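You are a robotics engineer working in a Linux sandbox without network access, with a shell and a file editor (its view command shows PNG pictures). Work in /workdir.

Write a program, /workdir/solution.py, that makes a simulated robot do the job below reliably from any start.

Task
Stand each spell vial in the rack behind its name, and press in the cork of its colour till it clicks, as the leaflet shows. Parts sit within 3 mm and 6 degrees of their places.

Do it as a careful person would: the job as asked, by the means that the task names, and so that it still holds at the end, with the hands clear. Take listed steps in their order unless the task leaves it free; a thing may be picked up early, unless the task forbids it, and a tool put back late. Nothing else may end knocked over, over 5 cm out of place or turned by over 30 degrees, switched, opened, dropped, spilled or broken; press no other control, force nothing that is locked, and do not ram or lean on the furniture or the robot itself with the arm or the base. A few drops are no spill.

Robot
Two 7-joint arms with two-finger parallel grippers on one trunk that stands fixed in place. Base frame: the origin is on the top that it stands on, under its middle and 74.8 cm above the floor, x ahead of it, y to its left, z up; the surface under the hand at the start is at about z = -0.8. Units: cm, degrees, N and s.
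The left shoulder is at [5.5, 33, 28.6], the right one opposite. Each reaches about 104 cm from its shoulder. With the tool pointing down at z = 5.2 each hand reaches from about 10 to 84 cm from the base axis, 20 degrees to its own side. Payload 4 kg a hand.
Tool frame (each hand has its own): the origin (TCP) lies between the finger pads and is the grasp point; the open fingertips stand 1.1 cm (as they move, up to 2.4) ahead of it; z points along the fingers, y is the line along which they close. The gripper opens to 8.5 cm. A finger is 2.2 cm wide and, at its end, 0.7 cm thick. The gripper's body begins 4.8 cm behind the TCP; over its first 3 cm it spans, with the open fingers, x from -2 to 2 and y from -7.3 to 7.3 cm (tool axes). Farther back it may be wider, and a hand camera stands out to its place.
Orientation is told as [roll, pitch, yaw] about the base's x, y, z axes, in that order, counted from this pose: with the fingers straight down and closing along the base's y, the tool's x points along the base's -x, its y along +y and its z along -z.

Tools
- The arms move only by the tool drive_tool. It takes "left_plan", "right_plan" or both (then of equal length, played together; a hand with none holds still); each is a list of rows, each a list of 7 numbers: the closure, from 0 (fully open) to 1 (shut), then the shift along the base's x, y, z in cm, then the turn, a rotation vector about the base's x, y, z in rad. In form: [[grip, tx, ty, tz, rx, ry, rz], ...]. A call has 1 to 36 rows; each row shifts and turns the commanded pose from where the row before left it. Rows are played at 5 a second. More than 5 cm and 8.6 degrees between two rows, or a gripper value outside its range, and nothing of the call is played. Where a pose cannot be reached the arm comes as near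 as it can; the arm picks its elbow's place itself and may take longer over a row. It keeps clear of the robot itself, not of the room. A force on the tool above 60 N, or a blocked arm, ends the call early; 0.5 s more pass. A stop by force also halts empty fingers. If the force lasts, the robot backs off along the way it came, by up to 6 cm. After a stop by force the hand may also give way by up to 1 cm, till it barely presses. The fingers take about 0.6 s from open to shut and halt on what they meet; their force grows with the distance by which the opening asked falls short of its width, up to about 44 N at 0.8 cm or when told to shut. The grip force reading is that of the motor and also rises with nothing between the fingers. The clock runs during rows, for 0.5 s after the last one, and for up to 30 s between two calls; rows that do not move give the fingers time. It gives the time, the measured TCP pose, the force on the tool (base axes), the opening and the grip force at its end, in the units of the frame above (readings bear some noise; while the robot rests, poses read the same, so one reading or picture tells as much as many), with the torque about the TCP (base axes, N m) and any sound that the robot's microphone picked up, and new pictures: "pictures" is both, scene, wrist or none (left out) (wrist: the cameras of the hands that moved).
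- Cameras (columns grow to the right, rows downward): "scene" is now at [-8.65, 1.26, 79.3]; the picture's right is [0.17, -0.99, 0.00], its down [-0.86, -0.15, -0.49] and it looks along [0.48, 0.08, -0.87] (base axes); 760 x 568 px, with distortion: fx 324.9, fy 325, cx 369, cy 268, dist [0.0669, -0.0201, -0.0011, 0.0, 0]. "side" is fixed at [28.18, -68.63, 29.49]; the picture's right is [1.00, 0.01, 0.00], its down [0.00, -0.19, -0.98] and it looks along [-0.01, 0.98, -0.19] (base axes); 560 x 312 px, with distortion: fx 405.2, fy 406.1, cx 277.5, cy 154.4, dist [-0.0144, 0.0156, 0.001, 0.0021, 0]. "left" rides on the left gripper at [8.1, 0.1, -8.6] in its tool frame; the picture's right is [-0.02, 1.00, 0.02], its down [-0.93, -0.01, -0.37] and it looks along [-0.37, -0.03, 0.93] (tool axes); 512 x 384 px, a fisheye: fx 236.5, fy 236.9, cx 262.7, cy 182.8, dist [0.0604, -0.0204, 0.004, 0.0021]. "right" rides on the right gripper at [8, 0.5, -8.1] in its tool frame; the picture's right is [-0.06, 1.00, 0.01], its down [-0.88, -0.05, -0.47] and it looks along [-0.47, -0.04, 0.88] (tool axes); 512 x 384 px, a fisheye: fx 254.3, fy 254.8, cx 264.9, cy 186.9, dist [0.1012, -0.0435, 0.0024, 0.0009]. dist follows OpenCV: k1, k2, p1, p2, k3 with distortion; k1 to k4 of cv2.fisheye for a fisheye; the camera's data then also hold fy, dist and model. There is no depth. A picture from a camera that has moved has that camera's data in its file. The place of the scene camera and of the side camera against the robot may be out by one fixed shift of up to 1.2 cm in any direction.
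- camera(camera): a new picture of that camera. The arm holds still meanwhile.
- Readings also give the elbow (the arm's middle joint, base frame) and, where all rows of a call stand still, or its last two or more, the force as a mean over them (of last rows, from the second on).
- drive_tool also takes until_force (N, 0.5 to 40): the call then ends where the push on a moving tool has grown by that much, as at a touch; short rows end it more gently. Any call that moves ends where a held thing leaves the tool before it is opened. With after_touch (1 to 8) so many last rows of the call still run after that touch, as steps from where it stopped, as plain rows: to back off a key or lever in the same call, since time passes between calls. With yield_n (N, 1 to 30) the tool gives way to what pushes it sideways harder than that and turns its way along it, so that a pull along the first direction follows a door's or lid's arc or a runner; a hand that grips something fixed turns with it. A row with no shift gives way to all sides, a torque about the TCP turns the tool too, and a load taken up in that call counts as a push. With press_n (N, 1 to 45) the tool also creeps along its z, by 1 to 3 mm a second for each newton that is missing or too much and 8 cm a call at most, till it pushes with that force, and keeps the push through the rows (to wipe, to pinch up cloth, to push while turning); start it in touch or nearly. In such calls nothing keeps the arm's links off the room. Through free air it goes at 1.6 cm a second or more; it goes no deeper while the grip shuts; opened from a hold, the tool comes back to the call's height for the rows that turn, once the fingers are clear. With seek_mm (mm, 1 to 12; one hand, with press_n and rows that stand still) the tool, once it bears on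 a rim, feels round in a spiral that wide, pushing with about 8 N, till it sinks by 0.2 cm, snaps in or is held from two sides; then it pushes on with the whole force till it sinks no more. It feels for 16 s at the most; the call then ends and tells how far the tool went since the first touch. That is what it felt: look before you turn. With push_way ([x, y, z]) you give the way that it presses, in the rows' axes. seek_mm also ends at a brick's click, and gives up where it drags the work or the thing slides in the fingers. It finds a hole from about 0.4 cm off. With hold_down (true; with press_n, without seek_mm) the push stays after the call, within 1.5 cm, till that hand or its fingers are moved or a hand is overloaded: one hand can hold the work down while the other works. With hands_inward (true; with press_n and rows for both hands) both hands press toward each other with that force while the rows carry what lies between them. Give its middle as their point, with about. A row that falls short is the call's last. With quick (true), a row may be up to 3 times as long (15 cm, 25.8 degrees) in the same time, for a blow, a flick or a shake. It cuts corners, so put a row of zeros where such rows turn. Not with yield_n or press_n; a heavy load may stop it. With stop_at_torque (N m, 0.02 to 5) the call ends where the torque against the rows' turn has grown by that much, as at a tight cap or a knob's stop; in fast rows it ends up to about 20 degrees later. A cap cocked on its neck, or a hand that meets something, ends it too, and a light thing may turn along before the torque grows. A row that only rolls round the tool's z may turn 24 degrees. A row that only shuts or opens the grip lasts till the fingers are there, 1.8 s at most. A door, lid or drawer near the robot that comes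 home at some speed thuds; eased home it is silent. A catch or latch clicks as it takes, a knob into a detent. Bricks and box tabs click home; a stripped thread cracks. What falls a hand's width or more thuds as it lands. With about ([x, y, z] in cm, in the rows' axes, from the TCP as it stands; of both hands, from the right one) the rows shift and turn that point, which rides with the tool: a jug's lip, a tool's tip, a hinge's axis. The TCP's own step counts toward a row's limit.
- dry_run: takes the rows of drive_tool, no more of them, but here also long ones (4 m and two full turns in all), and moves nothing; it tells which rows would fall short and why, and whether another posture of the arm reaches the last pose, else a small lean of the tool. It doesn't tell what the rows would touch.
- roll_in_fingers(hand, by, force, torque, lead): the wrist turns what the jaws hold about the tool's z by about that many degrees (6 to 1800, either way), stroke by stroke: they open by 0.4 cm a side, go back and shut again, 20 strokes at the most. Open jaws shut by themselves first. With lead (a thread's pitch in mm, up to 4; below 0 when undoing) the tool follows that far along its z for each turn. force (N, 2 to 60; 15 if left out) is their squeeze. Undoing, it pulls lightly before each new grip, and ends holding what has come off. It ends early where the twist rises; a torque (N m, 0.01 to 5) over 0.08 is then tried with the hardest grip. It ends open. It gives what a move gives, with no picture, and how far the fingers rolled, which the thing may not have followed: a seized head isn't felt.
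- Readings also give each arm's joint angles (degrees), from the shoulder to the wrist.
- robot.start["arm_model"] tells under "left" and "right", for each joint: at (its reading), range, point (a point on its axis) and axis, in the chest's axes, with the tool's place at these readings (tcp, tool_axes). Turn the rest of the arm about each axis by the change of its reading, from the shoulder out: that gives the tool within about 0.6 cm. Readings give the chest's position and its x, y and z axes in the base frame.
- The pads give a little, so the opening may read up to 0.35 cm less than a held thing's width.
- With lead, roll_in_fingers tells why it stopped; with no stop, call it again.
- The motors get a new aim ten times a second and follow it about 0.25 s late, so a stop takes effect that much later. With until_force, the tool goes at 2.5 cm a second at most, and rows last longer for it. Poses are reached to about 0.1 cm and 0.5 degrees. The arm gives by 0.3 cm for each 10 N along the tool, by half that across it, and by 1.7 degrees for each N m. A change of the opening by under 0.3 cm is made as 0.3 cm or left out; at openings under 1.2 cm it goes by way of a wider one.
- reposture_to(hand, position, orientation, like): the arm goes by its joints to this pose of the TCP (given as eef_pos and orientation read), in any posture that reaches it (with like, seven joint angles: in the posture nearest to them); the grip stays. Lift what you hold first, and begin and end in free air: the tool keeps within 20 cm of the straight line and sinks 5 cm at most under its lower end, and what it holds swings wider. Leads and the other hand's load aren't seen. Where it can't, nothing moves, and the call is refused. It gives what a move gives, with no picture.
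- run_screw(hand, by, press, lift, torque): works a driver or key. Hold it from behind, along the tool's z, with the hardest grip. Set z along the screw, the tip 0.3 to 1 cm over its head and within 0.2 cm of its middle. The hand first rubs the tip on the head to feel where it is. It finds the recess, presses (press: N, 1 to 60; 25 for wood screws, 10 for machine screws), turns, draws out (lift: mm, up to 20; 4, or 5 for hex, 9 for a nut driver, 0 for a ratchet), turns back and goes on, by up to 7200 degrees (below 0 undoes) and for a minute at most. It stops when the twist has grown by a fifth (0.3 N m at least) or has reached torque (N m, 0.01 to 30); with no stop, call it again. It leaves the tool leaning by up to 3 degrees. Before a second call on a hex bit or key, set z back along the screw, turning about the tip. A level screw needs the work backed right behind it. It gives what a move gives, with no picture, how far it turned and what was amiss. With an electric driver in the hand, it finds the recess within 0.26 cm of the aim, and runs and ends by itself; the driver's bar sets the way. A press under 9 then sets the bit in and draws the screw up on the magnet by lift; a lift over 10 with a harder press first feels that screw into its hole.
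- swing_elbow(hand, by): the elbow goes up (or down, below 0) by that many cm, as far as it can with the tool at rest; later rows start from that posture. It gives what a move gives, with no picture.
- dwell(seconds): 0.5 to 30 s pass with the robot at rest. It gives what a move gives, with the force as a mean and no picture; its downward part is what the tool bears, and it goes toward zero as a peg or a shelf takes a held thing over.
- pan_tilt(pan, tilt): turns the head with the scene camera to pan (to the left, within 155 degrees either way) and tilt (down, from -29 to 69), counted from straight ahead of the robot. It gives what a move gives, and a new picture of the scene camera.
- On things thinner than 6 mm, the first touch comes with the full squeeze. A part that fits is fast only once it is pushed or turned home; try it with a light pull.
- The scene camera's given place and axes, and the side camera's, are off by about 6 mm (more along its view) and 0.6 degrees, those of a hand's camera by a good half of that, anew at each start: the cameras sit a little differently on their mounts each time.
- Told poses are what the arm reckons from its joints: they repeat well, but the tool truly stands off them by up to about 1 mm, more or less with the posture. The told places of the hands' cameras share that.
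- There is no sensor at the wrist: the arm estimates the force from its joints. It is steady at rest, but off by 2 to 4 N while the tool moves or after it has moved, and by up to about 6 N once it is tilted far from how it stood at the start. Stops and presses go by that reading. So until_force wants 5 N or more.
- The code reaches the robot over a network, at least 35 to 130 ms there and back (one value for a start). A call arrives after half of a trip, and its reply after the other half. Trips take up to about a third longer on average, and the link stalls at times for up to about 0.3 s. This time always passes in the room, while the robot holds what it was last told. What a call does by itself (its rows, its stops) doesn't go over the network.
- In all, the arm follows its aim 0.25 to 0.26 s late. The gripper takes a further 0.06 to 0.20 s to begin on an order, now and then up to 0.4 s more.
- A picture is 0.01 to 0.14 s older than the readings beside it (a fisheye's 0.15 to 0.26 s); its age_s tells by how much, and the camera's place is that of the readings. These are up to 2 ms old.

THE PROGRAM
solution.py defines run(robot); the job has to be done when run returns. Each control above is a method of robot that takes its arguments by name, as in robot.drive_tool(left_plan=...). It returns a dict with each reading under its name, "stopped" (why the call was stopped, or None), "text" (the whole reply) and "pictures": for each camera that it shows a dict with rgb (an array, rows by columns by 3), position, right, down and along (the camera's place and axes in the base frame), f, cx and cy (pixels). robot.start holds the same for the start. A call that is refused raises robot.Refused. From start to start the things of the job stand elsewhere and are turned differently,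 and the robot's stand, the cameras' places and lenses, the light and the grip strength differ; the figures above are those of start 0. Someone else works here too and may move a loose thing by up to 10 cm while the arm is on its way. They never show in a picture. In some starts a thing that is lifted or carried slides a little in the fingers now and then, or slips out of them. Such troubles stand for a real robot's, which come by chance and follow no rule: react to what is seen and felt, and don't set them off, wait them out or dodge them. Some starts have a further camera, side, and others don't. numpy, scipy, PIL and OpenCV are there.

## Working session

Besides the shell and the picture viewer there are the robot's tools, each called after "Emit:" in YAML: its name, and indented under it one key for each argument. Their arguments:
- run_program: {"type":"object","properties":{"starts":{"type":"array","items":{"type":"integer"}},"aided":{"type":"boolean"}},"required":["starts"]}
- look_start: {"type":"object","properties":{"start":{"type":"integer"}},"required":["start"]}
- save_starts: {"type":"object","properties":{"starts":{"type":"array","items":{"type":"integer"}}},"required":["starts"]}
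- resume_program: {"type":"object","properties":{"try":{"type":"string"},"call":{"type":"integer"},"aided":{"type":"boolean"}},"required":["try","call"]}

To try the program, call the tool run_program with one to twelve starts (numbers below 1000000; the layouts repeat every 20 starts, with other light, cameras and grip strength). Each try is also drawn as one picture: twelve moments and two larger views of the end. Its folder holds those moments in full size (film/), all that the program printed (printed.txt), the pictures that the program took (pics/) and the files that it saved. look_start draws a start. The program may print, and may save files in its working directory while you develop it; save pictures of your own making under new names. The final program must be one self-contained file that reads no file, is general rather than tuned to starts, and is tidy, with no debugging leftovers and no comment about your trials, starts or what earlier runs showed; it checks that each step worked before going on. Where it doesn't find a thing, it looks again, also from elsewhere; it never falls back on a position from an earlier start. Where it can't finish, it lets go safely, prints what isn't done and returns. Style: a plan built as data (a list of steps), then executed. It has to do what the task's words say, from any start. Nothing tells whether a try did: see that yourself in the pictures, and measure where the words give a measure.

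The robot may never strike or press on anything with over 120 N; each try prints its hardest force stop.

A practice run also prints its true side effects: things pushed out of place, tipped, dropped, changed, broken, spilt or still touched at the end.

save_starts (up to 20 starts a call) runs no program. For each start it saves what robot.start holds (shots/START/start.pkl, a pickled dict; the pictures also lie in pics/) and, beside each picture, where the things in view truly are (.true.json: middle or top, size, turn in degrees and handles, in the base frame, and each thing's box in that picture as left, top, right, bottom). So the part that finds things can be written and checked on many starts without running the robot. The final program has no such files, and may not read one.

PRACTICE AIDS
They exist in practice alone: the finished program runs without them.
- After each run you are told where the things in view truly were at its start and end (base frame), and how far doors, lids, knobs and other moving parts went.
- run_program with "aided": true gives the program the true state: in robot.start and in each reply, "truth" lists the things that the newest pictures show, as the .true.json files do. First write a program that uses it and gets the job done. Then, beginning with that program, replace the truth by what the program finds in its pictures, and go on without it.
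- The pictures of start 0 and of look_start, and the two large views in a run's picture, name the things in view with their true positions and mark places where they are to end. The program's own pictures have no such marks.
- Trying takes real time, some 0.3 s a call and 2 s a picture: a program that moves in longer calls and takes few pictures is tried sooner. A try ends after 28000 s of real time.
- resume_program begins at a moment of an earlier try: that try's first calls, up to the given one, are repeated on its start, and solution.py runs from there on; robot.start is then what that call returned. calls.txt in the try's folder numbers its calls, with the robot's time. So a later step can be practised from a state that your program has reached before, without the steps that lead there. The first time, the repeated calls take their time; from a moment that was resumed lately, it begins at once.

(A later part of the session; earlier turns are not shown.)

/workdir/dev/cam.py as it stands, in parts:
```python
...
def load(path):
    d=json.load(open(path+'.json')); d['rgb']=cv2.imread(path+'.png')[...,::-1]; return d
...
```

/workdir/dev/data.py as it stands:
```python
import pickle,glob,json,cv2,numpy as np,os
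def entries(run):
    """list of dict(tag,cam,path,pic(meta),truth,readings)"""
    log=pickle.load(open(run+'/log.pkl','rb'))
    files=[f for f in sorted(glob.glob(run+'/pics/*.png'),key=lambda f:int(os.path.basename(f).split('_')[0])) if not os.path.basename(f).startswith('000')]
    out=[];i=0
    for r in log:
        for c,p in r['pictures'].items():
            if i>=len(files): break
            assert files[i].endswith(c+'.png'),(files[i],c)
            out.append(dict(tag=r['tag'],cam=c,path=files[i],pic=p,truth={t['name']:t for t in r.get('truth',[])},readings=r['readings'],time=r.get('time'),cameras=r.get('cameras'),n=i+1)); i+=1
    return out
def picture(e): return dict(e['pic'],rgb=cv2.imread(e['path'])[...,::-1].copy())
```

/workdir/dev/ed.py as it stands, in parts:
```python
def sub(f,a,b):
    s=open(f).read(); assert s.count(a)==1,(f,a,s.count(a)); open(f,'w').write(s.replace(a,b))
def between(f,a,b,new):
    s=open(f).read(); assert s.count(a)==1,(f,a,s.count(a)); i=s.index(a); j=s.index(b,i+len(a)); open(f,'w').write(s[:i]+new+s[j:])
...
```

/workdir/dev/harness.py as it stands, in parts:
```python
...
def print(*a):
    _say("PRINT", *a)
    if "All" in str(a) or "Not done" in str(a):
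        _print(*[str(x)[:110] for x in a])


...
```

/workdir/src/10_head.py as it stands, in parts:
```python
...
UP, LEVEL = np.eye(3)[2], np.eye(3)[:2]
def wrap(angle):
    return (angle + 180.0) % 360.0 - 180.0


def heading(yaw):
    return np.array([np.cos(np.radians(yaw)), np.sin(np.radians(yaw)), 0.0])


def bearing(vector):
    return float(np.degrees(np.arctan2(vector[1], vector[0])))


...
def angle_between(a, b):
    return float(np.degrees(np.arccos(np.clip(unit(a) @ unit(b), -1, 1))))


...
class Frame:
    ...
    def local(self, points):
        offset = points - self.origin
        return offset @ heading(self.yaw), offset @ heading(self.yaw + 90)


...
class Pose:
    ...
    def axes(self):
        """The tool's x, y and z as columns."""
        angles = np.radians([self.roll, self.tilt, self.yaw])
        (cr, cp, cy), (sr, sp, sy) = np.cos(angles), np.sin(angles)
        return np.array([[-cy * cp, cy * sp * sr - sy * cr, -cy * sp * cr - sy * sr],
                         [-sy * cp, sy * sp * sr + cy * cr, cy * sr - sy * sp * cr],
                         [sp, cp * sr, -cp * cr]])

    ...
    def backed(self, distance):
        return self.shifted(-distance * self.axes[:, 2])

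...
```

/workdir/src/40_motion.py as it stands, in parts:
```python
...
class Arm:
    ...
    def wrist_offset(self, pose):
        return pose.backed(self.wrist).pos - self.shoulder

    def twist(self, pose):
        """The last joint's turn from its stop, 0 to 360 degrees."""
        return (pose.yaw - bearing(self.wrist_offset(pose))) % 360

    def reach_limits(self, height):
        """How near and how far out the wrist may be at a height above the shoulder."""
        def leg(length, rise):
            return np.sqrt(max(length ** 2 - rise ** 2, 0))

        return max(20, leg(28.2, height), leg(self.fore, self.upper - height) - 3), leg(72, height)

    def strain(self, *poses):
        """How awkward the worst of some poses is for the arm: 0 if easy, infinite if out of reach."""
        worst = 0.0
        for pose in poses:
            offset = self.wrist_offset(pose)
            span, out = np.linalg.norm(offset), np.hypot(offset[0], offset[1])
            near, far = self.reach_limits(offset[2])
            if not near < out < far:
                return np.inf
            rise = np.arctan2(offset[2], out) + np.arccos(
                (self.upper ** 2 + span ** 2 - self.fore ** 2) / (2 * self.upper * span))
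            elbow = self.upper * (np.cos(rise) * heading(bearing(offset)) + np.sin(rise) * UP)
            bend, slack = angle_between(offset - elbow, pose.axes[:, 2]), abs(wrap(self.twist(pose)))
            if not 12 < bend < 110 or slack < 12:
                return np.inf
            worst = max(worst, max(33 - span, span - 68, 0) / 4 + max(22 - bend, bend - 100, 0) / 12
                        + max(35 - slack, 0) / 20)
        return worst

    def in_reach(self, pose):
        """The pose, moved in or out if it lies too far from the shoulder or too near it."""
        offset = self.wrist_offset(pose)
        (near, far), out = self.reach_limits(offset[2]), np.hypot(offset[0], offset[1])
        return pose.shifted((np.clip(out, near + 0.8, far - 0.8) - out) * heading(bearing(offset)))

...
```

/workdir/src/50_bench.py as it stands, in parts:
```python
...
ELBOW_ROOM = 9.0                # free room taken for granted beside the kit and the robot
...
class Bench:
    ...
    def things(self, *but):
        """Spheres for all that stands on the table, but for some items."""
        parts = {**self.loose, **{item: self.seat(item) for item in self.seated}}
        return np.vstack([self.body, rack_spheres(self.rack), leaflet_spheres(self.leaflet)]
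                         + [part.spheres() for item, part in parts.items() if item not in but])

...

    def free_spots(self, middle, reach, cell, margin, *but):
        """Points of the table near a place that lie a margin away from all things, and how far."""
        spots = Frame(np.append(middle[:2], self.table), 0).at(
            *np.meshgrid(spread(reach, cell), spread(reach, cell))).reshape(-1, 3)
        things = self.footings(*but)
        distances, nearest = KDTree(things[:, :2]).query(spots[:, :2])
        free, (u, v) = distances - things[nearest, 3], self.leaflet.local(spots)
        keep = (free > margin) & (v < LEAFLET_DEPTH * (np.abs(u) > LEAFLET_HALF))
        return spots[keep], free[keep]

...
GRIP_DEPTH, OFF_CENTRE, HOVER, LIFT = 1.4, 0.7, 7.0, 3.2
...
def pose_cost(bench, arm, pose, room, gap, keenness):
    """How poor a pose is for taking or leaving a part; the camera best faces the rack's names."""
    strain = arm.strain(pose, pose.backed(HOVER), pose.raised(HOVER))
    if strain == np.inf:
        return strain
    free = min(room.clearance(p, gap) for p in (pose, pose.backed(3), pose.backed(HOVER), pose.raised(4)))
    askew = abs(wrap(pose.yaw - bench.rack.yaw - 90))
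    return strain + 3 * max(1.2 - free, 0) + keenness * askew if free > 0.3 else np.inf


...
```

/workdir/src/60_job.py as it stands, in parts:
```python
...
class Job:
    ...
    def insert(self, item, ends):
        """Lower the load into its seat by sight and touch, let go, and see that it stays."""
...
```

View /workdir/runs/019_start112/film.png

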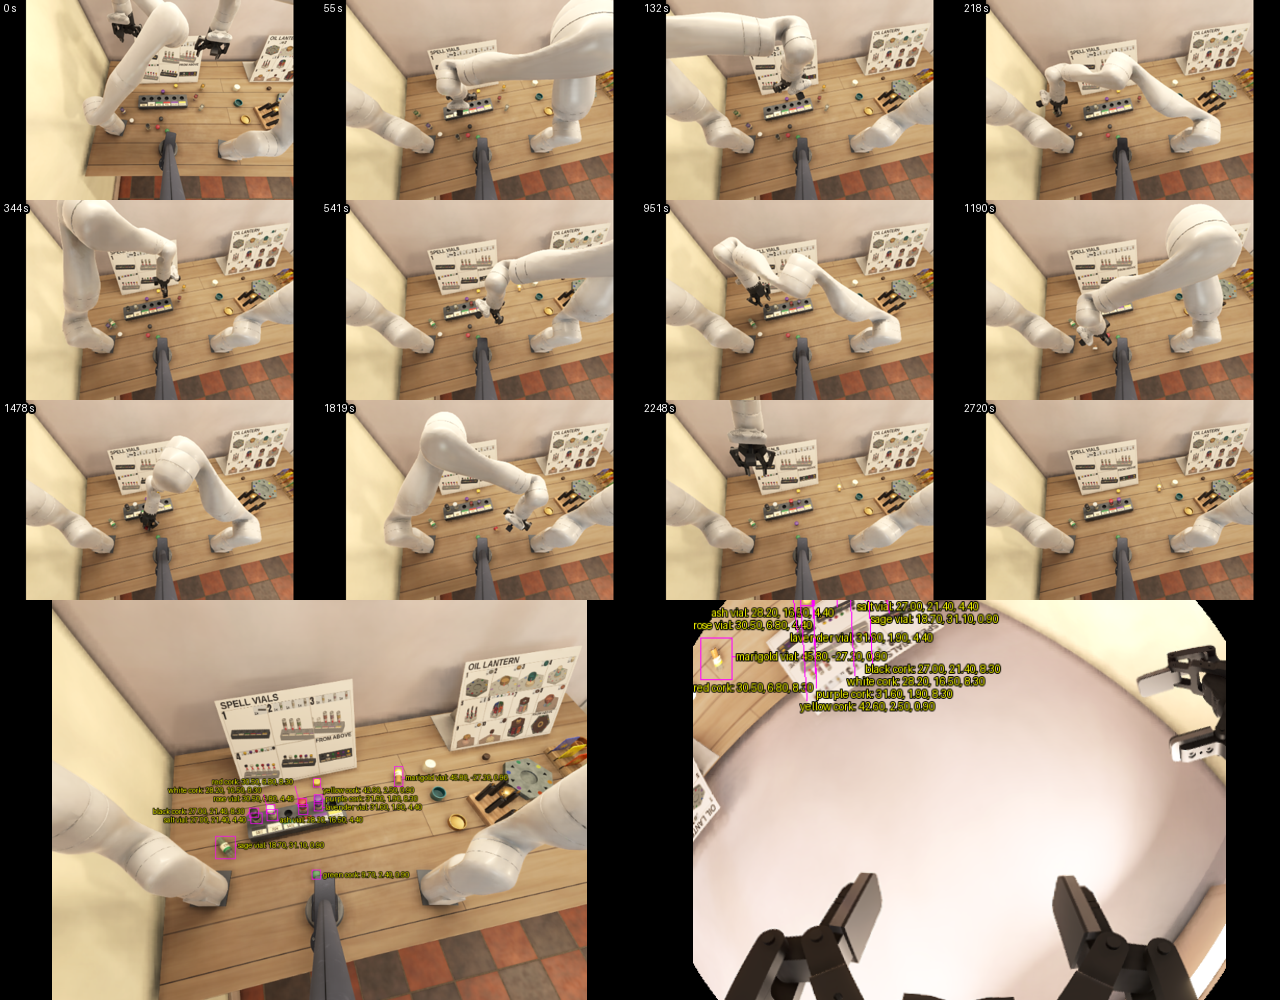

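```bash
cd /workdir && cat dev/p1.py; cat dev/lib.py | head -80; python3 - <<'E'
import json,glob
for f in glob.glob('/workdir/shots/12/pics/*scene.true.json'):
    for t in json.load(open(f))['things']: print({k:v for k,v in t.items() if k in('name','centre','yaw')})
E
grep -h "ELBOW" runs/015_*/trace.txt runs/019_*/trace.txt | awk '{printf "%s ", $NF}'
```

```text
from lib import *
import cam
def bench_of(i):
    job=Job(FakeRobot(i)); tr={**cam.truth(i+20),**cam.truth(i)}
    b=Bench(true_rack(tr),true_leaflet(tr),body_spheres(job.arms)); b.hole_u=dict(zip(NAMES,HOLE_U))
    for it in VIALS+CORKS:
        if title(it)[4:] in tr:
            p=true_part(tr,it); p.core[2]=b.table+CORE[it.kind]; b.loose[it]=p
        else: print('  no truth',it)
    [b.make_room(p.core,ELBOW_ROOM) for p in b.loose.values()]; job.bench=b
    return job,b
def ready(arm,b):
    az=bearing(b.rack.origin-arm.shoulder); got={}
    class L:
        readings=arm.link.readings
        def call(s,c,**a): got.update(a); return {'stopped':None}
    l=arm.link; arm.link=L(); arm.fold(az,READY_BENDS); arm.link=l
    r,t,y=got['orientation']; return Pose(np.array(got['position']),y,t,r)
if __name__=='__main__':
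  for i in map(int,sys.argv[1:]):
    job,b=bench_of(i); out=[]; cur=None; pose=None; T=0
    for a in job.arms: a.parked=True
    for it in VIALS+CORKS:
        if it not in b.loose: b.seated.add(it); continue
        for k in range(4):
            t0=time.time(); n=0; ok=False
            for arm,path in transfers(b,job.arms,it):
                n+=1
                st=pose if arm is cur else ready(arm,b)
                if arm.route(st,path[0],b.room(),PICK_GAP): ok=True; break
            if not ok: out.append(f'FAIL {it} {b.loose[it].core.round()} n={n}'); break
            cur=arm
            for a in job.arms: a.parked=a is not arm
            load=path[1].to_tool(b.loose.pop(it)); ends=seatings(b,arm,it,load); T=max(T,time.time()-t0)
            out.append(f'{arm.hand[0]}{path[1].tilt:+.0f}'+('' if n==1 else f'#{n}')+('' if ends else '>'))
            if ends: b.seated.add(it); pose=ends[0][1].backed(HOVER); break
            end=next(e for l in RESTS[it.kind] for e in stopovers(b,job.arms,l,arm,it,load))[1]; b.loose[it]=end.to_base(load); pose=end.backed(HOVER)
    print(i,'T%.1f'%T,*out,flush=True)
import glob,re,sys,time
for f in sorted(glob.glob('/workdir/src/[1-6]*.py')): exec(compile(open(f).read(),f,'exec'))
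from data import *
def save(p,im): cv2.imwrite('/workdir/pics/'+p,np.clip(im,0,255).astype(np.uint8)[...,::-1])
def pose_of(e):
    r=e['readings'];h=e['cam']; roll,tilt,yaw=r[h+'_orientation']; return Pose(np.array(r[h+'_eef_pos'],float),yaw,tilt,roll)
CORN=np.array(list(itertools.product((-1,1),repeat=3)))
def view_of(e,camera=None):
    v=View(picture(e),camera or Camera())
    if e['cam'] in('left','right'):
        p=pose_of(e); m,h,_=hand_boxes(e['readings'][e['cam']+'_finger_gap'])
        for a,b in zip(m,h):
            if a[2]>-5: v.hide(p.pos+(a+CORN*b)@p.axes.T)
    return v
def true_rack(tr):
    t=tr['vial rack']; return Frame(np.r_[t['centre'][:2],t['foot_top_z'][1]],t['yaw'])
def true_leaflet(tr):
    t=tr['leaflet']; return Frame(np.r_[t['centre'][:2],t['foot_top_z'][0]]-9.5*heading(t['yaw']+90),t['yaw'])
def true_part(tr,item):
    t=tr[title(item)[4:]]; return Part(item.kind,np.r_[t['centre'][:2],(sum(t['foot_top_z'])+t['centre'][2])/3-HEIGHT[item.kind]/2+CORE[item.kind]])
def crop(v,parts,size=(200,240),z=2.5):
    p=parts[0]; c=v.project(p.at(4.0 if p.kind=='vial' else 1.2)); M=np.array([[-z,0,size[0]/2+z*c[0]],[0,-z,size[1]/2+z*c[1]]])
    im=cv2.warpAffine(v.raw*v.camera.gains,M,size,flags=cv2.INTER_CUBIC)
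    for p,col in zip(parts,((0,255,255),(255,0,255))):
        (a,_,b),w=probes(v.place,p.at(0)[None],p.axis[None],np.vstack(list(outline(p.kind).values())),0)
        for q in v.project(a[w>.3]): cv2.circle(im,tuple(np.round(M@[*q,1]).astype(int).tolist()),1,col,-1)
    return im
def sheet(crops,n=8,name='m.png'):
    crops=list(crops)+[crops[0]*0]*(-len(crops)%n); save(name,np.vstack([np.hstack(crops[i:i+n]) for i in range(0,len(crops),n)]))
class FakeRobot:
    def __init__(s,i): s.start=pickle.load(open(f'/workdir/shots/{i}/start.pkl','rb'))

def load_run(run):
    E=entries(run)
    if E[-1]['cameras']: cams={h:Camera(*c) for h,c in E[-1]['cameras'].items()}
    else: cams={h:Camera(*c) for h,c in pickle.load(open('/workdir/dev/cal2.pkl','rb'))[run][0].items()}
    cams['scene']=Camera()
    return E,cams
def breakdown(v,p,name,step=.25):
    o=[]
    for surface,edges in outline(p.kind).items():
        (inner,_,outer),w=probes(v.place,p.at(0)[None],p.axis[None],edges,max(step,1.3/v.scale(p.core)))
        ins=v.colours(inner); out=v.colours(outer); sh=w*v.shows(inner)+1e-9
        c=contrast(ins,out); l=likeness(ins,surface,name); m=lambda x:np.round((sh[...,None]*x).sum((0,1))/sh.sum()).astype(int)
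        if sh.sum()>.5: o.append('%s w%.0f c%.2f l%.2f %s/%s'%(surface,sh.sum(),(sh*c).sum()/sh.sum(),(sh*l).sum()/sh.sum(),m(ins),m(out)))
    return ' | '.join(o)


def belief(views, part, name):
    return beliefs(views, part)[name]

def true_pose(views,tr,item,table):
    """Best-fitting pose with the true middle and lean (the truth doesn't tell which way it leans)."""
    t=tr[title(item)[4:]]; k=item.kind; lean=min(RESTS[k],key=lambda l:abs(l-t['tilt'])); c,s,_=heading(lean)
    axes=np.array([c*UP+s*heading(y) for y in range(0,360,5)]); cores=np.array(t['centre'])+(CORE[k]-HEIGHT[k]/2)*axes
    if abs(cores[0,2]-table-RESTS[k][lean])<.5: cores[:,2]=table+RESTS[k][lean]
    j=rate(views,k,[item.name],cores,axes)[0].argmax(); return Part(k,cores[j],axes[j])
{'name': 'salt vial', 'centre': [9.3, 13.9, 2.9], 'yaw': 155.0}
{'name': 'ash vial', 'centre': [28.3, -16.0, 2.9], 'yaw': -91.0}
{'name': 'sage vial', 'centre': [24.5, 41.0, 2.9], 'yaw': 166.0}
{'name': 'rose vial', 'centre': [34.9, -11.6, 2.9], 'yaw': -80.0}
{'name': 'lavender vial', 'centre': [16.2, 31.9, 2.9], 'yaw': -88.0}
{'name': 'marigold vial', 'centre': [44.0, -15.4, 2.9], 'yaw': -108.0}
{'name': 'black cork', 'centre': [16.5, 7.6, 0.4], 'yaw': -59.0}
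{'name': 'white cork', 'centre': [11.7, 25.3, 0.4], 'yaw': -87.0}
{'name': 'green cork', 'centre': [9.7, 2.4, 0.4], 'yaw': -51.0}
{'name': 'red cork', 'centre': [10.9, 8.5, 0.4], 'yaw': -68.0}
{'name': 'purple cork', 'centre': [36.2, 10.4, 0.4], 'yaw': -113.0}
{'name': 'yellow cork', 'centre': [42.6, 2.5, 0.4], 'yaw': -81.0}
{'name': 'leaflet', 'centre': [54.2, 10.2, 12.4], 'yaw': -76.0}
{'name': 'vial rack', 'centre': [28.3, 8.8, 1.0], 'yaw': -77.0}
{'name': 'votive candle', 'centre': [49.4, -38.8, 0.9], 'yaw': -25.0}
0.6 19.9 7.5 3.7 9.3 
```

```bash
cd /workdir && cat dev/ed.py; cat dev/p5.py; ls dev; nproc; cp -r src old/src5
```

```text
def sub(f,a,b):
    s=open(f).read(); assert s.count(a)==1,(f,a,s.count(a)); open(f,'w').write(s.replace(a,b))
def between(f,a,b,new):
    s=open(f).read(); assert s.count(a)==1,(f,a,s.count(a)); i=s.index(a); j=s.index(b,i+len(a)); open(f,'w').write(s[:i]+new+s[j:])
H,C,P,M,B,J=['/workdir/src/'+x for x in('10_head.py','20_camera.py','30_parts.py','40_motion.py','50_bench.py','60_job.py')]
# Monte Carlo: can the planner recover a dropped part?
from p1 import *
kind=sys.argv[1]; rng=np.random.default_rng(int(sys.argv[2])); res=[]
for i in range(20):
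  for rep in range(int(sys.argv[3])):
    job,b=bench_of(i); k=rng.integers(6); it=Item(NAMES[k],kind); ALL=VIALS+CORKS
    for o in ALL[:ALL.index(it)]: b.loose.pop(o,None); b.seated.add(o)
    src=b.loose.pop(it).core; things=b.things()
    while True:
        lean=rng.choice([0,65,65,90,90,180] if kind=='cork' else [90]); c,s,_=heading(lean)
        p=src+rng.uniform(0,1)*(b.seat(it).core-src)+rng.normal(0,3,3); p[2]=b.table+RESTS[kind][lean]; part=Part(kind,p,c*UP+s*heading(rng.uniform(0,360))); sp=part.spheres()
        if (np.linalg.norm(things[:,None,:2]-sp[:,:2],axis=2)-things[:,None,3]-sp[:,3])[things[:,2]<b.table+5].min()>-.1 and b.leaflet.local(p)[1]<0: break
    b.loose[it]=part; b.make_room(p,FINGER_ROOM); out=[]; t0=time.time(); ok=False
    for a in job.arms: a.parked=True
    for n in range(5):
        got=next(((arm,path) for arm,path in itertools.islice(transfers(b,job.arms,it),40) if arm.route(ready(arm,b),path[0],b.room(),PICK_GAP)),None)
        if not got: break
        arm,path=got; q=b.loose.pop(it); load=path[1].to_tool(q); out.append(f'{arm.hand[0]}{path[1].tilt:+.0f}'+'x'*int(crosswise(path[1],q)))
        if q.lean==0 and seatings(b,arm,it,load): ok=True; break
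        q=next(e for l in RESTS[it.kind] for e in stopovers(b,job.arms,l,arm,it,load))[1].to_base(load); c,s,_=heading(q.lean); b.loose[it]=Part(kind,np.r_[q.core[:2],b.table+RESTS[kind][q.lean]],c*UP+s*heading(bearing(q.axis)))
    res.append(ok)
    if not ok: print('FAIL',i,it.name,'lean',lean,'uv',np.round(b.rack.local(p),1),'axis',round(wrap(bearing(part.axis)-b.rack.yaw)),'near %.1f'%min([apart(p,o.core) for j,o in b.loose.items() if j!=it]+[99]),'leaf %.1f'%b.leaflet.local(p)[1],out,'grasps',[len(grasps(b,a,it)) for a in job.arms],'%.0fs'%(time.time()-t0),flush=True)
print(kind,np.mean(res),len(res))
aided.py
b1.py
b2.py
b3.py
b4.py
b5.py
b6.py
base.py
bench_mk.py
c1.py
c10.py
c2.py
c3.py
c4.py
c5.py
c6.py
c7.py
c8.py
c9.py
cal.pkl
cal2.pkl
cam.py
cols.pkl
d1.py
d2.py
d3.py
d4.py
d5.py
d6.py
d7.py
d8.py
d9.py
data.py
e1.py
ed.py
ev.sh
exp_press.py
faults.py
h1.py
harness.py
lib.py
mkcal.py
mont.py
p1.py
p2.py
p3.py
p4.py
p5.py
p6.py
patch1.py
r1.py
s1.py
s2.py
t1.py
t2.py
t3.py
t4.py
t5.py
tr.sh
2
```

```bash
cd /workdir/dev && (python3 p1.py $(seq 0 19) > /tmp/p1_before.txt 2>&1); cat > /tmp/e.py <<'E'
import sys; sys.path.insert(0,'/workdir/dev')
from ed import *
between(M,'    def strain(self, *poses):','    def in_reach(','''    def elbow_offset(self, wrist):
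        """Where the raised elbow is for a place of the wrist, both counted from the shoulder."""
        span = np.linalg.norm(wrist)
        rise = np.arcsin(wrist[2] / span) + np.arccos(
            (self.upper ** 2 + span ** 2 - self.fore ** 2) / (2 * self.upper * span))
        return self.upper * (np.cos(rise) * heading(bearing(wrist)) + np.sin(rise) * UP)

    def strain(self, *poses):
        """How awkward the worst of some poses is for the arm: 0 if easy, infinite if out of reach."""
        worst = 0.0
        for pose in poses:
            offset = self.wrist_offset(pose)
            span, out = np.linalg.norm(offset), np.hypot(offset[0], offset[1])
            near, far = self.reach_limits(offset[2])
            if not near < out < far:
                return np.inf
            bend = angle_between(offset - self.elbow_offset(offset), pose.axes[:, 2])
            slack = abs(wrap(self.twist(pose)))
            if not 12 < bend < 110 or slack < 12:
                return np.inf
            worst = max(worst, max(33 - span, span - 68, 0) / 4 + max(22 - bend, bend - 100, 0) / 12
                        + max(35 - slack, 0) / 20)
        return worst

''')
sub(B,'''    def free_spots(self''','''    def wall_distance(self, places):
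        """How near some places come to the walls beside the things."""
        across, _ = self.leaflet.local(places)
        return min(across.min() - self.sides[0], self.sides[1] - across.max())

    def free_spots(self''')
sub(B,'''    askew = abs(wrap(pose.yaw - bench.rack.yaw - 90))
    return strain''','''    elbows = arm.shoulder + [arm.elbow_offset(arm.wrist_offset(p)) for p in (pose, pose.backed(HOVER))]
    free = min(free, (bench.wall_distance(elbows) - ELBOW_ROOM) / 4 + 0.4)
    askew = abs(wrap(pose.yaw - bench.rack.yaw - 90))
    return strain''')
E
python3 /tmp/e.py && python3 p1.py $(seq 0 19) > /tmp/p1_after.txt 2>&1; cat /tmp/p1_after.txt; diff <(cut -d' ' -f1,3- /tmp/p1_before.txt) <(cut -d' ' -f1,3- /tmp/p1_after.txt)
```

```text
0 T1.2 r-15 r+0 r+0 r+0 l+0 l+0 r+0 r+0 r+0 r+0 r+15 r+15
1 T1.2 r+0 r+0 r+0 l+0 l-15 l+0 r+0 r+0 r+0 r+0 r+0 r+0
2 T1.2 r-15 r+0 r+0 l+0 r+0 r+0 r+15 r+0 l+0 l+0 l+0 l+15
3 T1.2 r-25 r+0 r-25 l+0 r-15 r+0 r+0 r+0 r+0 r+0 r+0 l+0
4 T1.3 r-25 l+0 l-42> r+0 l+0 r+0 r+0 r+0 r+0 r+15 r+0 r+15 r+0
5 T1.2 r+0 l+0 l+0 l+0 l+0 l+0 l+25 r+0 l+15 r+0 r+0 r+15
6 T1.2 r+0 l-25 l+0 l-25 l+0 l+0 l+0 r+0 r+15 r+0 r+15 l+0
7 T1.2 r+0 r+0 l+0 l+0 l+15 l+0 l+0 r+0 r+0 r+0 l+0 l+15
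8 T1.1 r-25 l+0 r+0 l+0 l+0 l+0 l+0 r+0 r+15 r+0 r+0 r+15
9 T1.1 r-15 r+0 l+0 l+0 l+0 l+0 l+15 r+0 r+0 r+0 l+0 l+0
10 T1.2 r-15 r+0 r+15 r+0 l-15 l+0 l+15 r+0 r+0 r+0 l+15 l+15
11 T1.0 l+15 l+0 l+15 l+0 l+0 l+0 r+0 r+0 r+0 r+0 l+0 l+0
12 T2.2 r+0 r+15 r+25 r+0 r-25 r+0 r+0 r-25 r+25 r+0 r+15 r+0
13 T1.2 r+0 r+15 r+15 l+0 l+0 l+0 l+0 l+0 l+0 r+0 r+15 r+0
14 T1.1 r-15 r+0 r+15 l+0 l+0 l+0 r+0 r+0 r+0 r+0 r+0 r+0
15 T1.2 r+0 l-15 l+0 l+0 l+0 l-15 l+0 r+0 l+0 l+0 l+15 l+0
16 T1.2 r+0 r+0 r+0 l+0 l+0 l+0 l+0 r+0 r+0 r+0 r+0 r+0
17 T1.3 r+0 r+0 r+0 l+0 l-15 l+0 l+0 r+0 r+0 r+0 r+15 r+0
18 T1.1 r+0 r+0 r+15 l+0 l+0 l+0 l+0 r+0 l+0 r+0 r+0 r+0
19 T1.1 r+0 r+0 r+0 l+0 l+15 l+0 l+0 r+0 r+0 r+0 r+0 r+0
1,2c1,2
< 0 r-15 r+0 r+0 r+0 l+0 l+0 r+0 l+15 l+0 l+0 l+15 l+15
< 1 r+0 r+0 r+0 l+0 l+0 l+0 r+0 r+0 r+0 r+0 r+0 r+0
---
> 0 r-15 r+0 r+0 r+0 l+0 l+0 r+0 r+0 r+0 r+0 r+15 r+15
> 1 r+0 r+0 r+0 l+0 l-15 l+0 r+0 r+0 r+0 r+0 r+0 r+0
11c11
< 10 r-15 r+0 r+15 r+0 l+0 l+0 l+15 r+0 r+0 r+0 l+15 l+15
---
> 10 r-15 r+0 r+15 r+0 l-15 l+0 l+15 r+0 r+0 r+0 l+15 l+15
14c14
< 13 r+0 r+0 r+15 l+0 l+0 l+0 l+0 l+0 l+0 r+0 r+15 r+0
---
> 13 r+0 r+15 r+15 l+0 l+0 l+0 l+0 l+0 l+0 r+0 r+15 r+0
18c18
< 17 r+0 r+0 r+0 l+0 l+0 l+0 l+0 r+0 r+0 r+0 r+15 r+0
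---
> 17 r+0 r+0 r+0 l+0 l-15 l+0 l+0 r+0 r+0 r+0 r+15 r+0
```

```bash
cd /workdir && cat dev/p6.py | head -30; ls dev/p[234].py; head -12 dev/p4.py; awk 'length>110' src/*.py; cat src/[1-6]*.py > solution.py; python3 -c "import solution; print(len(solution.PLAN))"; grep -n "truth\|open(\|pickle\|print(" solution.py
```

```text
# Monte Carlo: can the planner recover a dropped part?
from p1 import *
kind=sys.argv[1]; rng=np.random.default_rng(int(sys.argv[2])); res=[]
for i in range(20):
  for rep in range(int(sys.argv[3])):
    job,b=bench_of(i); k=rng.integers(6); it=Item(NAMES[k],kind); ALL=VIALS+CORKS
    for o in ALL[:ALL.index(it)]: b.loose.pop(o,None); b.seated.add(o)
    src=b.loose.pop(it).core; things=b.things()
    while True:
        lean=rng.choice([0,65,65,90,90,180] if kind=='cork' else [90]); c,s,_=heading(lean)
        p=src+rng.uniform(0,1)*(b.seat(it).core-src)+rng.normal(0,3,3); p[2]=b.table+RESTS[kind][lean]; part=Part(kind,p,c*UP+s*heading(rng.uniform(0,360))); sp=part.spheres()
        if -.3<(np.linalg.norm(things[:,None,:2]-sp[:,:2],axis=2)-things[:,None,3]-sp[:,3])[things[:,2]<b.table+5].min()<.5 and b.leaflet.local(p)[1]<0: break
    b.loose[it]=part; b.make_room(p,FINGER_ROOM); out=[]; t0=time.time(); ok=False
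    for a in job.arms: a.parked=True
    for n in range(5):
        got=next(((arm,path) for arm,path in itertools.islice(transfers(b,job.arms,it),40) if arm.route(ready(arm,b),path[0],b.room(),PICK_GAP)),None)
        if not got: break
        arm,path=got; q=b.loose.pop(it); load=path[1].to_tool(q); out.append(f'{arm.hand[0]}{path[1].tilt:+.0f}'+'x'*int(crosswise(path[1],q)))
        if q.lean==0 and seatings(b,arm,it,load): ok=True; break
        q=next(e for l in RESTS[it.kind] for e in stopovers(b,job.arms,l,arm,it,load))[1].to_base(load); c,s,_=heading(q.lean); b.loose[it]=Part(kind,np.r_[q.core[:2],b.table+RESTS[kind][q.lean]],c*UP+s*heading(bearing(q.axis)))
    res.append(ok)
    if not ok: print('FAIL',i,it.name,'lean',lean,'uv',np.round(b.rack.local(p),1),'axis',round(wrap(bearing(part.axis)-b.rack.yaw)),'near %.1f'%min([apart(p,o.core) for j,o in b.loose.items() if j!=it]+[99]),'leaf %.1f'%b.leaflet.local(p)[1],out,'grasps',[len(grasps(b,a,it)) for a in job.arms],'%.0fs'%(time.time()-t0),flush=True)
print(kind,np.mean(res),len(res))
dev/p2.py
dev/p3.py
dev/p4.py
from p1 import *
job,b=bench_of(4); it=VIALS[0]; arm=job.arms[0]
g=grasp_pose(b.loose[it],48,-25); load=g.to_tool(b.loose.pop(it)); room=b.room()
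print(g,arm.strain(g),arm.twist(g))
for h in (0,3.2,5,8,12,16,20): print(h,round(room.clearance(g.raised(h),2.5,load),2),round(arm.strain(g.raised(h)),2))
for c,e in seatings(b,arm,it,load):
    r=arm.route(g.raised(LIFT),e.raised(SINK['vial']+LIFT),room,0,load); print(c,e,arm.twist(e),r and [(p.pos.round().tolist(),round(p.yaw),round(room.clearance(p,2.5,load),1)) for p in r])
20
1611:            print(f"{action}: {trouble}")
1627:    print("Not done: " + "; ".join(job.undone()) if job.undone() else "All vials stand corked in the rack.")
```

```bash
cd /workdir/dev && sed -e 's/lean=rng.choice(.*else \[90\]); c,s/lean=0; c,s/' -e 's/p=src+rng.uniform(0,1)\*(b.seat(it).core-src)+rng.normal(0,3,3)/p=src+rng.uniform(6,10)*heading(rng.uniform(0,360))/' -e 's/\.min()>-\.1 and/.min()>.5 and b.wall_distance(p[None])>2 and/' p5.py > p7.py && (timeout 500 python3 p7.py cork 1 6 > /tmp/p7a.txt & timeout 500 python3 p7.py vial 2 6 > /tmp/p7b.txt; wait); cat /tmp/p7a.txt /tmp/p7b.txt
```

```text
cork 1.0 120
vial 1.0 120
```

Emit:
run_program:
  starts: [200,201,202,203,204,205,206,207,208,209]

```text
start 200: the program ran to its end; ended at 653 s after 354 calls; force stops 0; side effects: none; picture: runs/020_start200/film.png
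truly, at the start (base frame, cm): salt vial middle [28.2, 35.5, 2.8], turned -138.0 degrees; ash vial middle [46.6, -9.9, 2.8], turned -94.0 degrees; sage vial middle [20.3, 30.4, 2.8], turned 67.0 degrees; rose vial middle [17.6, 1.4, 2.8], turned 91.0 degrees; lavender vial middle [48.6, 35.0, 2.8], turned -146.0 degrees; marigold vial middle [38.4, -16.5, 2.8], turned 162.0 degrees; black cork middle [18.8, 13.3, 0.2], turned -99.0 degrees; white cork middle [39.6, 28.3, 0.2], turned -112.0 degrees; green cork middle [26.7, -8.1, 0.2], turned -114.0 degrees; red cork middle [27.9, 4.6, 0.2], turned -86.0 degrees; purple cork middle [46.1, 13.9, 0.2], turned -90.0 degrees; yellow cork middle [44.5, 4.4, 0.2], turned 30.0 degrees; vial rack middle [36.7, 9.5, 0.8], turned -97.0 degrees; leaflet middle [63.5, 3.8, 12.3], turned -97.0 degrees
truly, at the end (base frame, cm): salt vial middle [39.8, 21.7, 3.8], turned 170.0 degrees; ash vial middle [39.2, 16.7, 3.8], turned -159.0 degrees; sage vial middle [38.6, 11.8, 3.8], turned -133.0 degrees; rose vial middle [38.0, 6.8, 3.8], turned 40.0 degrees; lavender vial middle [37.3, 1.9, 3.8], turned -53.0 degrees; marigold vial middle [36.7, -3.1, 3.8], turned -130.0 degrees; black cork middle [39.8, 21.7, 7.7], turned -139.0 degrees; white cork middle [39.2, 16.7, 7.7], turned -93.0 degrees; green cork middle [38.6, 11.8, 7.7], turned -164.0 degrees; red cork middle [38.0, 6.8, 7.7], turned -139.0 degrees; purple cork middle [37.3, 1.9, 7.7], turned -136.0 degrees; yellow cork middle [36.7, -3.1, 7.7], turned -21.0 degrees
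All vials stand corked in the rack.

start 201: the program ran to its end; ended at 599 s after 314 calls; force stops 0; side effects: none; picture: runs/020_start201/film.png
truly, at the start (base frame, cm): salt vial middle [30.3, 30.3, 3.0], turned -83.0 degrees; ash vial middle [39.5, -22.1, 3.0], turned -73.0 degrees; sage vial middle [34.5, 27.9, 3.0], turned 98.0 degrees; rose vial middle [23.6, -22.3, 3.0], turned -66.0 degrees; lavender vial middle [38.2, 34.3, 3.0], turned -100.0 degrees; marigold vial middle [50.3, -17.0, 3.0], turned -85.0 degrees; black cork middle [17.7, 4.4, 0.4], turned -105.0 degrees; white cork middle [20.9, 20.0, 0.4], turned -124.0 degrees; green cork middle [23.4, -0.1, 0.4], turned -93.0 degrees; red cork middle [22.1, 11.7, 0.4], turned -77.0 degrees; purple cork middle [47.0, 10.5, 0.4], turned -25.0 degrees; yellow cork middle [47.2, -9.1, 0.4], turned -101.0 degrees; vial rack middle [35.2, 7.4, 1.0], turned -93.0 degrees; leaflet middle [61.8, 6.6, 12.5], turned -93.0 degrees
truly, at the end (base frame, cm): salt vial middle [37.5, 19.7, 4.0], turned -73.0 degrees; ash vial middle [37.2, 14.8, 4.0], turned -117.0 degrees; sage vial middle [36.9, 9.8, 4.0], turned 29.0 degrees; rose vial middle [36.7, 4.8, 4.0], turned -5.0 degrees; lavender vial middle [36.4, -0.2, 4.0], turned -141.0 degrees; marigold vial middle [36.1, -5.2, 4.0], turned -42.0 degrees; black cork middle [37.5, 19.7, 7.9], turned -136.0 degrees; white cork middle [37.2, 14.8, 7.9], turned 177.0 degrees; green cork middle [36.9, 9.8, 7.9], turned -154.0 degrees; red cork middle [36.7, 4.8, 7.9], turned -138.0 degrees; purple cork middle [36.4, -0.2, 7.9], turned -36.0 degrees; yellow cork middle [36.1, -5.2, 7.9], turned -153.0 degrees
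All vials stand corked in the rack.

start 202: the program ran to its end; ended at 708 s after 371 calls; force stops 0; side effects: none; picture: runs/020_start202/film.png
truly, at the start (base frame, cm): salt vial middle [9.3, 20.2, 3.1], turned -99.0 degrees; ash vial middle [41.2, -22.0, 3.1], turned -67.0 degrees; sage vial middle [29.8, 30.6, 3.1], turned -135.0 degrees; rose vial middle [18.5, -25.9, 3.1], turned -56.0 degrees; lavender vial middle [20.1, 24.6, 3.1], turned 100.0 degrees; marigold vial middle [41.6, -16.2, 3.1], turned -75.0 degrees; black cork middle [14.2, -2.6, 0.6], turned 15.0 degrees; white cork middle [15.6, 16.4, 0.6], turned -81.0 degrees; green cork middle [27.7, -23.2, 0.6], turned -114.0 degrees; red cork middle [21.2, 0.5, 0.6], turned -101.0 degrees; purple cork middle [40.1, 5.2, 0.6], turned -84.0 degrees; yellow cork middle [37.9, -2.9, 0.6], turned -54.0 degrees; leaflet middle [54.0, 10.0, 12.6], turned -91.0 degrees; vial rack middle [30.0, 1.9, 1.2], turned -92.0 degrees
truly, at the end (base frame, cm): salt vial middle [32.1, 14.4, 4.1], turned -154.0 degrees; ash vial middle [31.8, 9.4, 4.1], turned -73.0 degrees; sage vial middle [31.7, 4.3, 4.1], turned 164.0 degrees; rose vial middle [31.5, -0.6, 4.1], turned 116.0 degrees; lavender vial middle [31.3, -5.6, 4.1], turned 17.0 degrees; marigold vial middle [31.1, -10.6, 4.1], turned -114.0 degrees; black cork middle [32.1, 14.4, 8.0], turned -33.0 degrees; white cork middle [31.8, 9.4, 8.0], turned -138.0 degrees; green cork middle [31.7, 4.3, 8.0], turned -66.0 degrees; red cork middle [31.5, -0.6, 8.0], turned -53.0 degrees; purple cork middle [31.3, -5.6, 8.0], turned -39.0 degrees; yellow cork middle [31.1, -10.6, 8.0], turned -9.0 degrees
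fit: the white cork is not where it was
All vials stand corked in the rack.

start 203: the program ran to its end; ended at 678 s after 348 calls; force stops 0; side effects: none; picture: runs/020_start203/film.png
truly, at the start (base frame, cm): salt vial middle [5.2, 22.4, 3.3], turned -63.0 degrees; ash vial middle [46.2, -5.6, 3.3], turned -78.0 degrees; sage vial middle [13.6, 27.5, 3.3], turned 160.0 degrees; rose vial middle [18.6, -14.5, 3.3], turned 55.0 degrees; lavender vial middle [30.2, 34.3, 3.3], turned -70.0 degrees; marigold vial middle [45.8, -11.2, 3.3], turned -122.0 degrees; black cork middle [17.3, 9.4, 0.8], turned 37.0 degrees; white cork middle [24.1, 31.6, 0.8], turned 173.0 degrees; green cork middle [18.9, -3.4, 0.8], turned -87.0 degrees; red cork middle [18.7, 14.8, 0.8], turned -117.0 degrees; purple cork middle [38.7, 29.7, 0.8], turned 23.0 degrees; yellow cork middle [45.5, 8.0, 0.8], turned -85.0 degrees; vial rack middle [31.8, 10.2, 1.4], turned -76.0 degrees; leaflet middle [58.6, 13.9, 12.8], turned -76.0 degrees
truly, at the end (base frame, cm): salt vial middle [30.2, 22.8, 4.3], turned -99.0 degrees; ash vial middle [31.4, 17.9, 4.3], turned 162.0 degrees; sage vial middle [32.7, 13.1, 4.3], turned 112.0 degrees; rose vial middle [33.9, 8.3, 4.3], turned 111.0 degrees; lavender vial middle [35.3, 3.4, 4.3], turned -10.0 degrees; marigold vial middle [36.5, -1.5, 4.3], turned -162.0 degrees; black cork middle [30.2, 22.8, 8.2], turned -31.0 degrees; white cork middle [31.4, 17.9, 8.2], turned 108.0 degrees; green cork middle [32.7, 13.1, 8.2], turned -138.0 degrees; red cork middle [33.9, 8.3, 8.2], turned -169.0 degrees; purple cork middle [35.3, 3.4, 8.2], turned -25.0 degrees; yellow cork middle [36.5, -1.5, 8.2], turned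 -72.0 degrees
All vials stand corked in the rack.

start 204: the program ran to its end; ended at 709 s after 367 calls; force stops 0; side effects: none; picture: runs/020_start204/film.png
truly, at the start (base frame, cm): salt vial middle [6.4, 22.3, 3.1], turned -53.0 degrees; ash vial middle [27.9, -22.8, 3.1], turned -79.0 degrees; sage vial middle [14.0, 31.5, 3.1], turned 15.0 degrees; rose vial middle [18.7, -16.3, 3.1], turned -116.0 degrees; lavender vial middle [28.0, 26.7, 3.1], turned -134.0 degrees; marigold vial middle [37.9, -15.8, 3.1], turned -104.0 degrees; black cork middle [15.9, 7.8, 0.6], turned -93.0 degrees; white cork middle [20.4, 25.9, 0.6], turned -162.0 degrees; green cork middle [11.4, -4.3, 0.6], turned -58.0 degrees; red cork middle [13.5, 16.9, 0.6], turned -115.0 degrees; purple cork middle [36.7, 4.2, 0.6], turned -54.0 degrees; yellow cork middle [35.8, -4.0, 0.6], turned -51.0 degrees; leaflet middle [53.1, 4.9, 12.6], turned -90.0 degrees; vial rack middle [26.9, 6.2, 1.2], turned -92.0 degrees
truly, at the end (base frame, cm): salt vial middle [29.0, 18.7, 4.1], turned -100.0 degrees; ash vial middle [28.8, 13.7, 4.1], turned -18.0 degrees; sage vial middle [28.6, 8.7, 4.1], turned 8.0 degrees; rose vial middle [28.3, 3.7, 4.1], turned -57.0 degrees; lavender vial middle [28.2, -1.3, 4.1], turned -168.0 degrees; marigold vial middle [27.9, -6.3, 4.1], turned -154.0 degrees; black cork middle [29.0, 18.7, 8.0], turned -142.0 degrees; white cork middle [28.8, 13.7, 8.0], turned -137.0 degrees; green cork middle [28.6, 8.7, 8.0], turned -121.0 degrees; red cork middle [28.3, 3.7, 8.0], turned -167.0 degrees; purple cork middle [28.2, -1.3, 8.0], turned -114.0 degrees; yellow cork middle [27.9, -6.3, 8.0], turned -115.0 degrees
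All vials stand corked in the rack.

start 205: the program ran to its end; ended at 814 s after 414 calls; force stops 0; side effects: none; picture: runs/020_start205/film.png
truly, at the start (base frame, cm): salt vial middle [30.8, 23.7, 3.1], turned 72.0 degrees; ash vial middle [17.6, -22.8, 3.1], turned 47.0 degrees; sage vial middle [33.2, 14.6, 3.1], turned 152.0 degrees; rose vial middle [1.3, -12.8, 3.1], turned -108.0 degrees; lavender vial middle [46.7, 14.6, 3.1], turned -141.0 degrees; marigold vial middle [13.0, -20.2, 3.1], turned 86.0 degrees; black cork middle [11.7, 1.5, 0.5], turned -113.0 degrees; white cork middle [23.8, 15.8, 0.5], turned -106.0 degrees; green cork middle [10.1, -6.4, 0.5], turned -126.0 degrees; red cork middle [20.2, 12.7, 0.5], turned -138.0 degrees; purple cork middle [33.9, -9.8, 0.5], turned -156.0 degrees; yellow cork middle [29.2, -13.4, 0.5], turned -141.0 degrees; leaflet middle [47.5, -15.1, 12.6], turned -122.0 degrees; vial rack middle [26.8, -4.9, 1.1], turned -136.0 degrees
truly, at the end (base frame, cm): salt vial middle [37.0, 2.7, 4.1], turned 71.0 degrees; ash vial middle [33.3, -0.8, 4.1], turned 110.0 degrees; sage vial middle [29.8, -4.3, 4.1], turned -123.0 degrees; rose vial middle [26.1, -7.7, 4.1], turned -71.0 degrees; lavender vial middle [22.5, -11.2, 4.1], turned -72.0 degrees; marigold vial middle [18.9, -14.7, 4.1], turned -143.0 degrees; black cork middle [37.0, 2.7, 7.9], turned 175.0 degrees; white cork middle [33.3, -0.8, 7.9], turned 150.0 degrees; green cork middle [29.8, -4.3, 7.9], turned 151.0 degrees; red cork middle [26.1, -7.7, 7.9], turned -164.0 degrees; purple cork middle [22.5, -11.2, 7.9], turned 139.0 degrees; yellow cork middle [18.9, -14.7, 7.9], turned -90.0 degrees
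fit: the red cork is not where it was
All vials stand corked in the rack.

start 206: the program ran to its end; ended at 854 s after 422 calls; force stops 0; side effects: none; picture: runs/020_start206/film.png
truly, at the start (base frame, cm): salt vial middle [24.3, 23.1, 2.8], turned -126.0 degrees; ash vial middle [3.3, -21.6, 2.8], turned -160.0 degrees; sage vial middle [48.0, 10.0, 2.8], turned -131.0 degrees; rose vial middle [14.0, -26.8, 2.8], turned -74.0 degrees; lavender vial middle [37.7, 22.4, 2.8], turned -96.0 degrees; marigold vial middle [18.6, -22.6, 2.8], turned -119.0 degrees; black cork middle [18.4, -4.4, 0.2], turned -108.0 degrees; white cork middle [26.4, 9.2, 0.2], turned -122.0 degrees; green cork middle [11.4, -4.3, 0.2], turned -135.0 degrees; red cork middle [22.1, 4.4, 0.2], turned 168.0 degrees; purple cork middle [37.1, -6.0, 0.2], turned -137.0 degrees; yellow cork middle [33.6, -17.2, 0.2], turned -123.0 degrees; leaflet middle [48.3, -18.4, 12.3], turned -123.0 degrees; vial rack middle [27.0, -5.0, 0.8], turned -121.0 degrees
truly, at the end (base frame, cm): salt vial middle [34.9, 4.9, 3.8], turned -130.0 degrees; ash vial middle [32.3, 0.5, 3.8], turned -116.0 degrees; sage vial middle [29.7, -3.7, 3.8], turned -163.0 degrees; rose vial middle [27.1, -8.0, 3.8], turned 86.0 degrees; lavender vial middle [24.5, -12.3, 3.8], turned -17.0 degrees; marigold vial middle [21.9, -16.5, 3.8], turned 29.0 degrees; black cork middle [34.9, 4.9, 7.6], turned -50.0 degrees; white cork middle [32.3, 0.5, 7.6], turned -165.0 degrees; green cork middle [29.7, -3.7, 7.6], turned 145.0 degrees; red cork middle [27.1, -8.0, 7.6], turned -144.0 degrees; purple cork middle [24.5, -12.3, 7.6], turned -107.0 degrees; yellow cork middle [21.9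, -16.5, 7.6], turned -90.0 degrees
fit: the yellow cork is not where it was
All vials stand corked in the rack.

start 207: the program ran to its end; ended at 755 s after 434 calls; force stops 0; side effects: none; picture: runs/020_start207/film.png
truly, at the start (base frame, cm): salt vial middle [15.7, 22.8, 3.7], turned -81.0 degrees; ash vial middle [45.6, -19.4, 3.7], turned -88.0 degrees; sage vial middle [45.7, 44.3, 3.7], turned -135.0 degrees; rose vial middle [37.3, -11.1, 3.7], turned -67.0 degrees; lavender vial middle [30.5, 34.8, 3.7], turned -111.0 degrees; marigold vial middle [48.2, -7.2, 3.7], turned -115.0 degrees; black cork middle [29.8, 11.0, 1.2], turned -91.0 degrees; white cork middle [21.4, 24.3, 1.2], turned -132.0 degrees; green cork middle [27.8, -8.3, 1.2], turned -59.0 degrees; red cork middle [22.7, 17.9, 1.2], turned -86.0 degrees; purple cork middle [50.0, 27.4, 1.2], turned -77.0 degrees; yellow cork middle [44.8, 7.8, 1.2], turned -123.0 degrees; vial rack middle [36.9, 11.7, 1.8], turned -91.0 degrees; leaflet middle [63.3, 11.7, 13.2], turned -91.0 degrees; candle cup middle [33.6, -35.5, 1.2], turned -52.0 degrees
truly, at the end (base frame, cm): salt vial middle [38.8, 24.2, 4.7], turned 102.0 degrees; ash vial middle [38.7, 19.1, 4.7], turned -132.0 degrees; sage vial middle [38.5, 14.2, 4.7], turned -51.0 degrees; rose vial middle [38.4, 9.1, 4.7], turned -7.0 degrees; lavender vial middle [38.3, 4.1, 4.7], turned -154.0 degrees; marigold vial middle [38.2, -0.9, 4.7], turned -55.0 degrees; black cork middle [38.8, 24.2, 8.6], turned -40.0 degrees; white cork middle [38.7, 19.1, 8.6], turned 163.0 degrees; green cork middle [38.5, 14.2, 8.6], turned -106.0 degrees; red cork middle [38.4, 9.1, 8.6], turned -135.0 degrees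; purple cork middle [38.3, 4.1, 8.6], turned -8.0 degrees; yellow cork middle [38.2, -0.9, 8.6], turned -83.0 degrees
All vials stand corked in the rack.

start 208: the program ran to its end; ended at 717 s after 384 calls; force stops 0; side effects: none; picture: runs/020_start208/film.png
truly, at the start (base frame, cm): salt vial middle [14.0, 25.6, 3.3], turned -37.0 degrees; ash vial middle [23.1, -24.4, 3.3], turned -93.0 degrees; sage vial middle [24.1, 29.0, 3.3], turned 61.0 degrees; rose vial middle [16.7, -8.1, 3.3], turned -117.0 degrees; lavender vial middle [43.6, 29.6, 3.3], turned -76.0 degrees; marigold vial middle [37.9, -25.5, 3.3], turned -74.0 degrees; black cork middle [19.0, 1.4, 0.8], turned 97.0 degrees; white cork middle [20.5, 15.1, 0.8], turned -128.0 degrees; green cork middle [12.2, -2.4, 0.8], turned -60.0 degrees; red cork middle [21.2, 7.6, 0.8], turned -87.0 degrees; purple cork middle [40.7, 18.7, 0.8], turned -59.0 degrees; yellow cork middle [42.3, -3.7, 0.8], turned -46.0 degrees; leaflet middle [58.8, 5.3, 12.8], turned -79.0 degrees; vial rack middle [32.8, 4.1, 1.4], turned -86.0 degrees
truly, at the end (base frame, cm): salt vial middle [33.6, 16.8, 4.3], turned -148.0 degrees; ash vial middle [33.9, 11.8, 4.3], turned -35.0 degrees; sage vial middle [34.3, 6.8, 4.3], turned -14.0 degrees; rose vial middle [34.6, 1.8, 4.3], turned -58.0 degrees; lavender vial middle [35.0, -3.2, 4.3], turned 37.0 degrees; marigold vial middle [35.3, -8.2, 4.3], turned -14.0 degrees; black cork middle [33.6, 16.8, 8.2], turned 172.0 degrees; white cork middle [33.9, 11.8, 8.2], turned 171.0 degrees; green cork middle [34.3, 6.8, 8.2], turned -116.0 degrees; red cork middle [34.6, 1.8, 8.2], turned -142.0 degrees; purple cork middle [35.0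, -3.2, 8.2], turned -85.0 degrees; yellow cork middle [35.3, -8.2, 8.2], turned -85.0 degrees
fit: the white cork is not where it was
All vials stand corked in the rack.

start 209: the program ran to its end; ended at 714 s after 434 calls; force stops 0; side effects: none; picture: runs/020_start209/film.png
truly, at the start (base frame, cm): salt vial middle [22.9, 35.7, 3.5], turned -46.0 degrees; ash vial middle [36.6, -9.0, 3.5], turned -73.0 degrees; sage vial middle [49.7, 43.9, 3.5], turned 110.0 degrees; rose vial middle [29.1, -10.6, 3.5], turned -97.0 degrees; lavender vial middle [42.5, 36.4, 3.5], turned -103.0 degrees; marigold vial middle [43.3, -10.0, 3.5], turned -113.0 degrees; black cork middle [21.1, 7.9, 1.0], turned -123.0 degrees; white cork middle [18.6, 16.2, 1.0], turned -87.0 degrees; green cork middle [28.2, -1.0, 1.0], turned -130.0 degrees; red cork middle [26.9, 19.8, 1.0], turned -67.0 degrees; purple cork middle [47.3, 24.8, 1.0], turned 131.0 degrees; yellow cork middle [47.1, 6.7, 1.0], turned -105.0 degrees; leaflet middle [61.2, 8.3, 13.0], turned -93.0 degrees; vial rack middle [37.7, 15.2, 1.6], turned -85.0 degrees
truly, at the end (base frame, cm): salt vial middle [38.2, 27.8, 4.5], turned -157.0 degrees; ash vial middle [38.7, 22.8, 4.5], turned -137.0 degrees; sage vial middle [39.1, 17.8, 4.5], turned -165.0 degrees; rose vial middle [39.6, 12.9, 4.5], turned -33.0 degrees; lavender vial middle [40.0, 7.8, 4.5], turned -67.0 degrees; marigold vial middle [40.5, 2.9, 4.5], turned -45.0 degrees; black cork middle [38.2, 27.8, 8.4], turned -70.0 degrees; white cork middle [38.7, 22.8, 8.4], turned -148.0 degrees; green cork middle [39.1, 17.8, 8.4], turned 177.0 degrees; red cork middle [39.6, 12.9, 8.4], turned -123.0 degrees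; purple cork middle [40.0, 7.8, 8.4], turned -116.0 degrees; yellow cork middle [40.5, 2.9, 8.4], turned -76.0 degrees
All vials stand corked in the rack.
```

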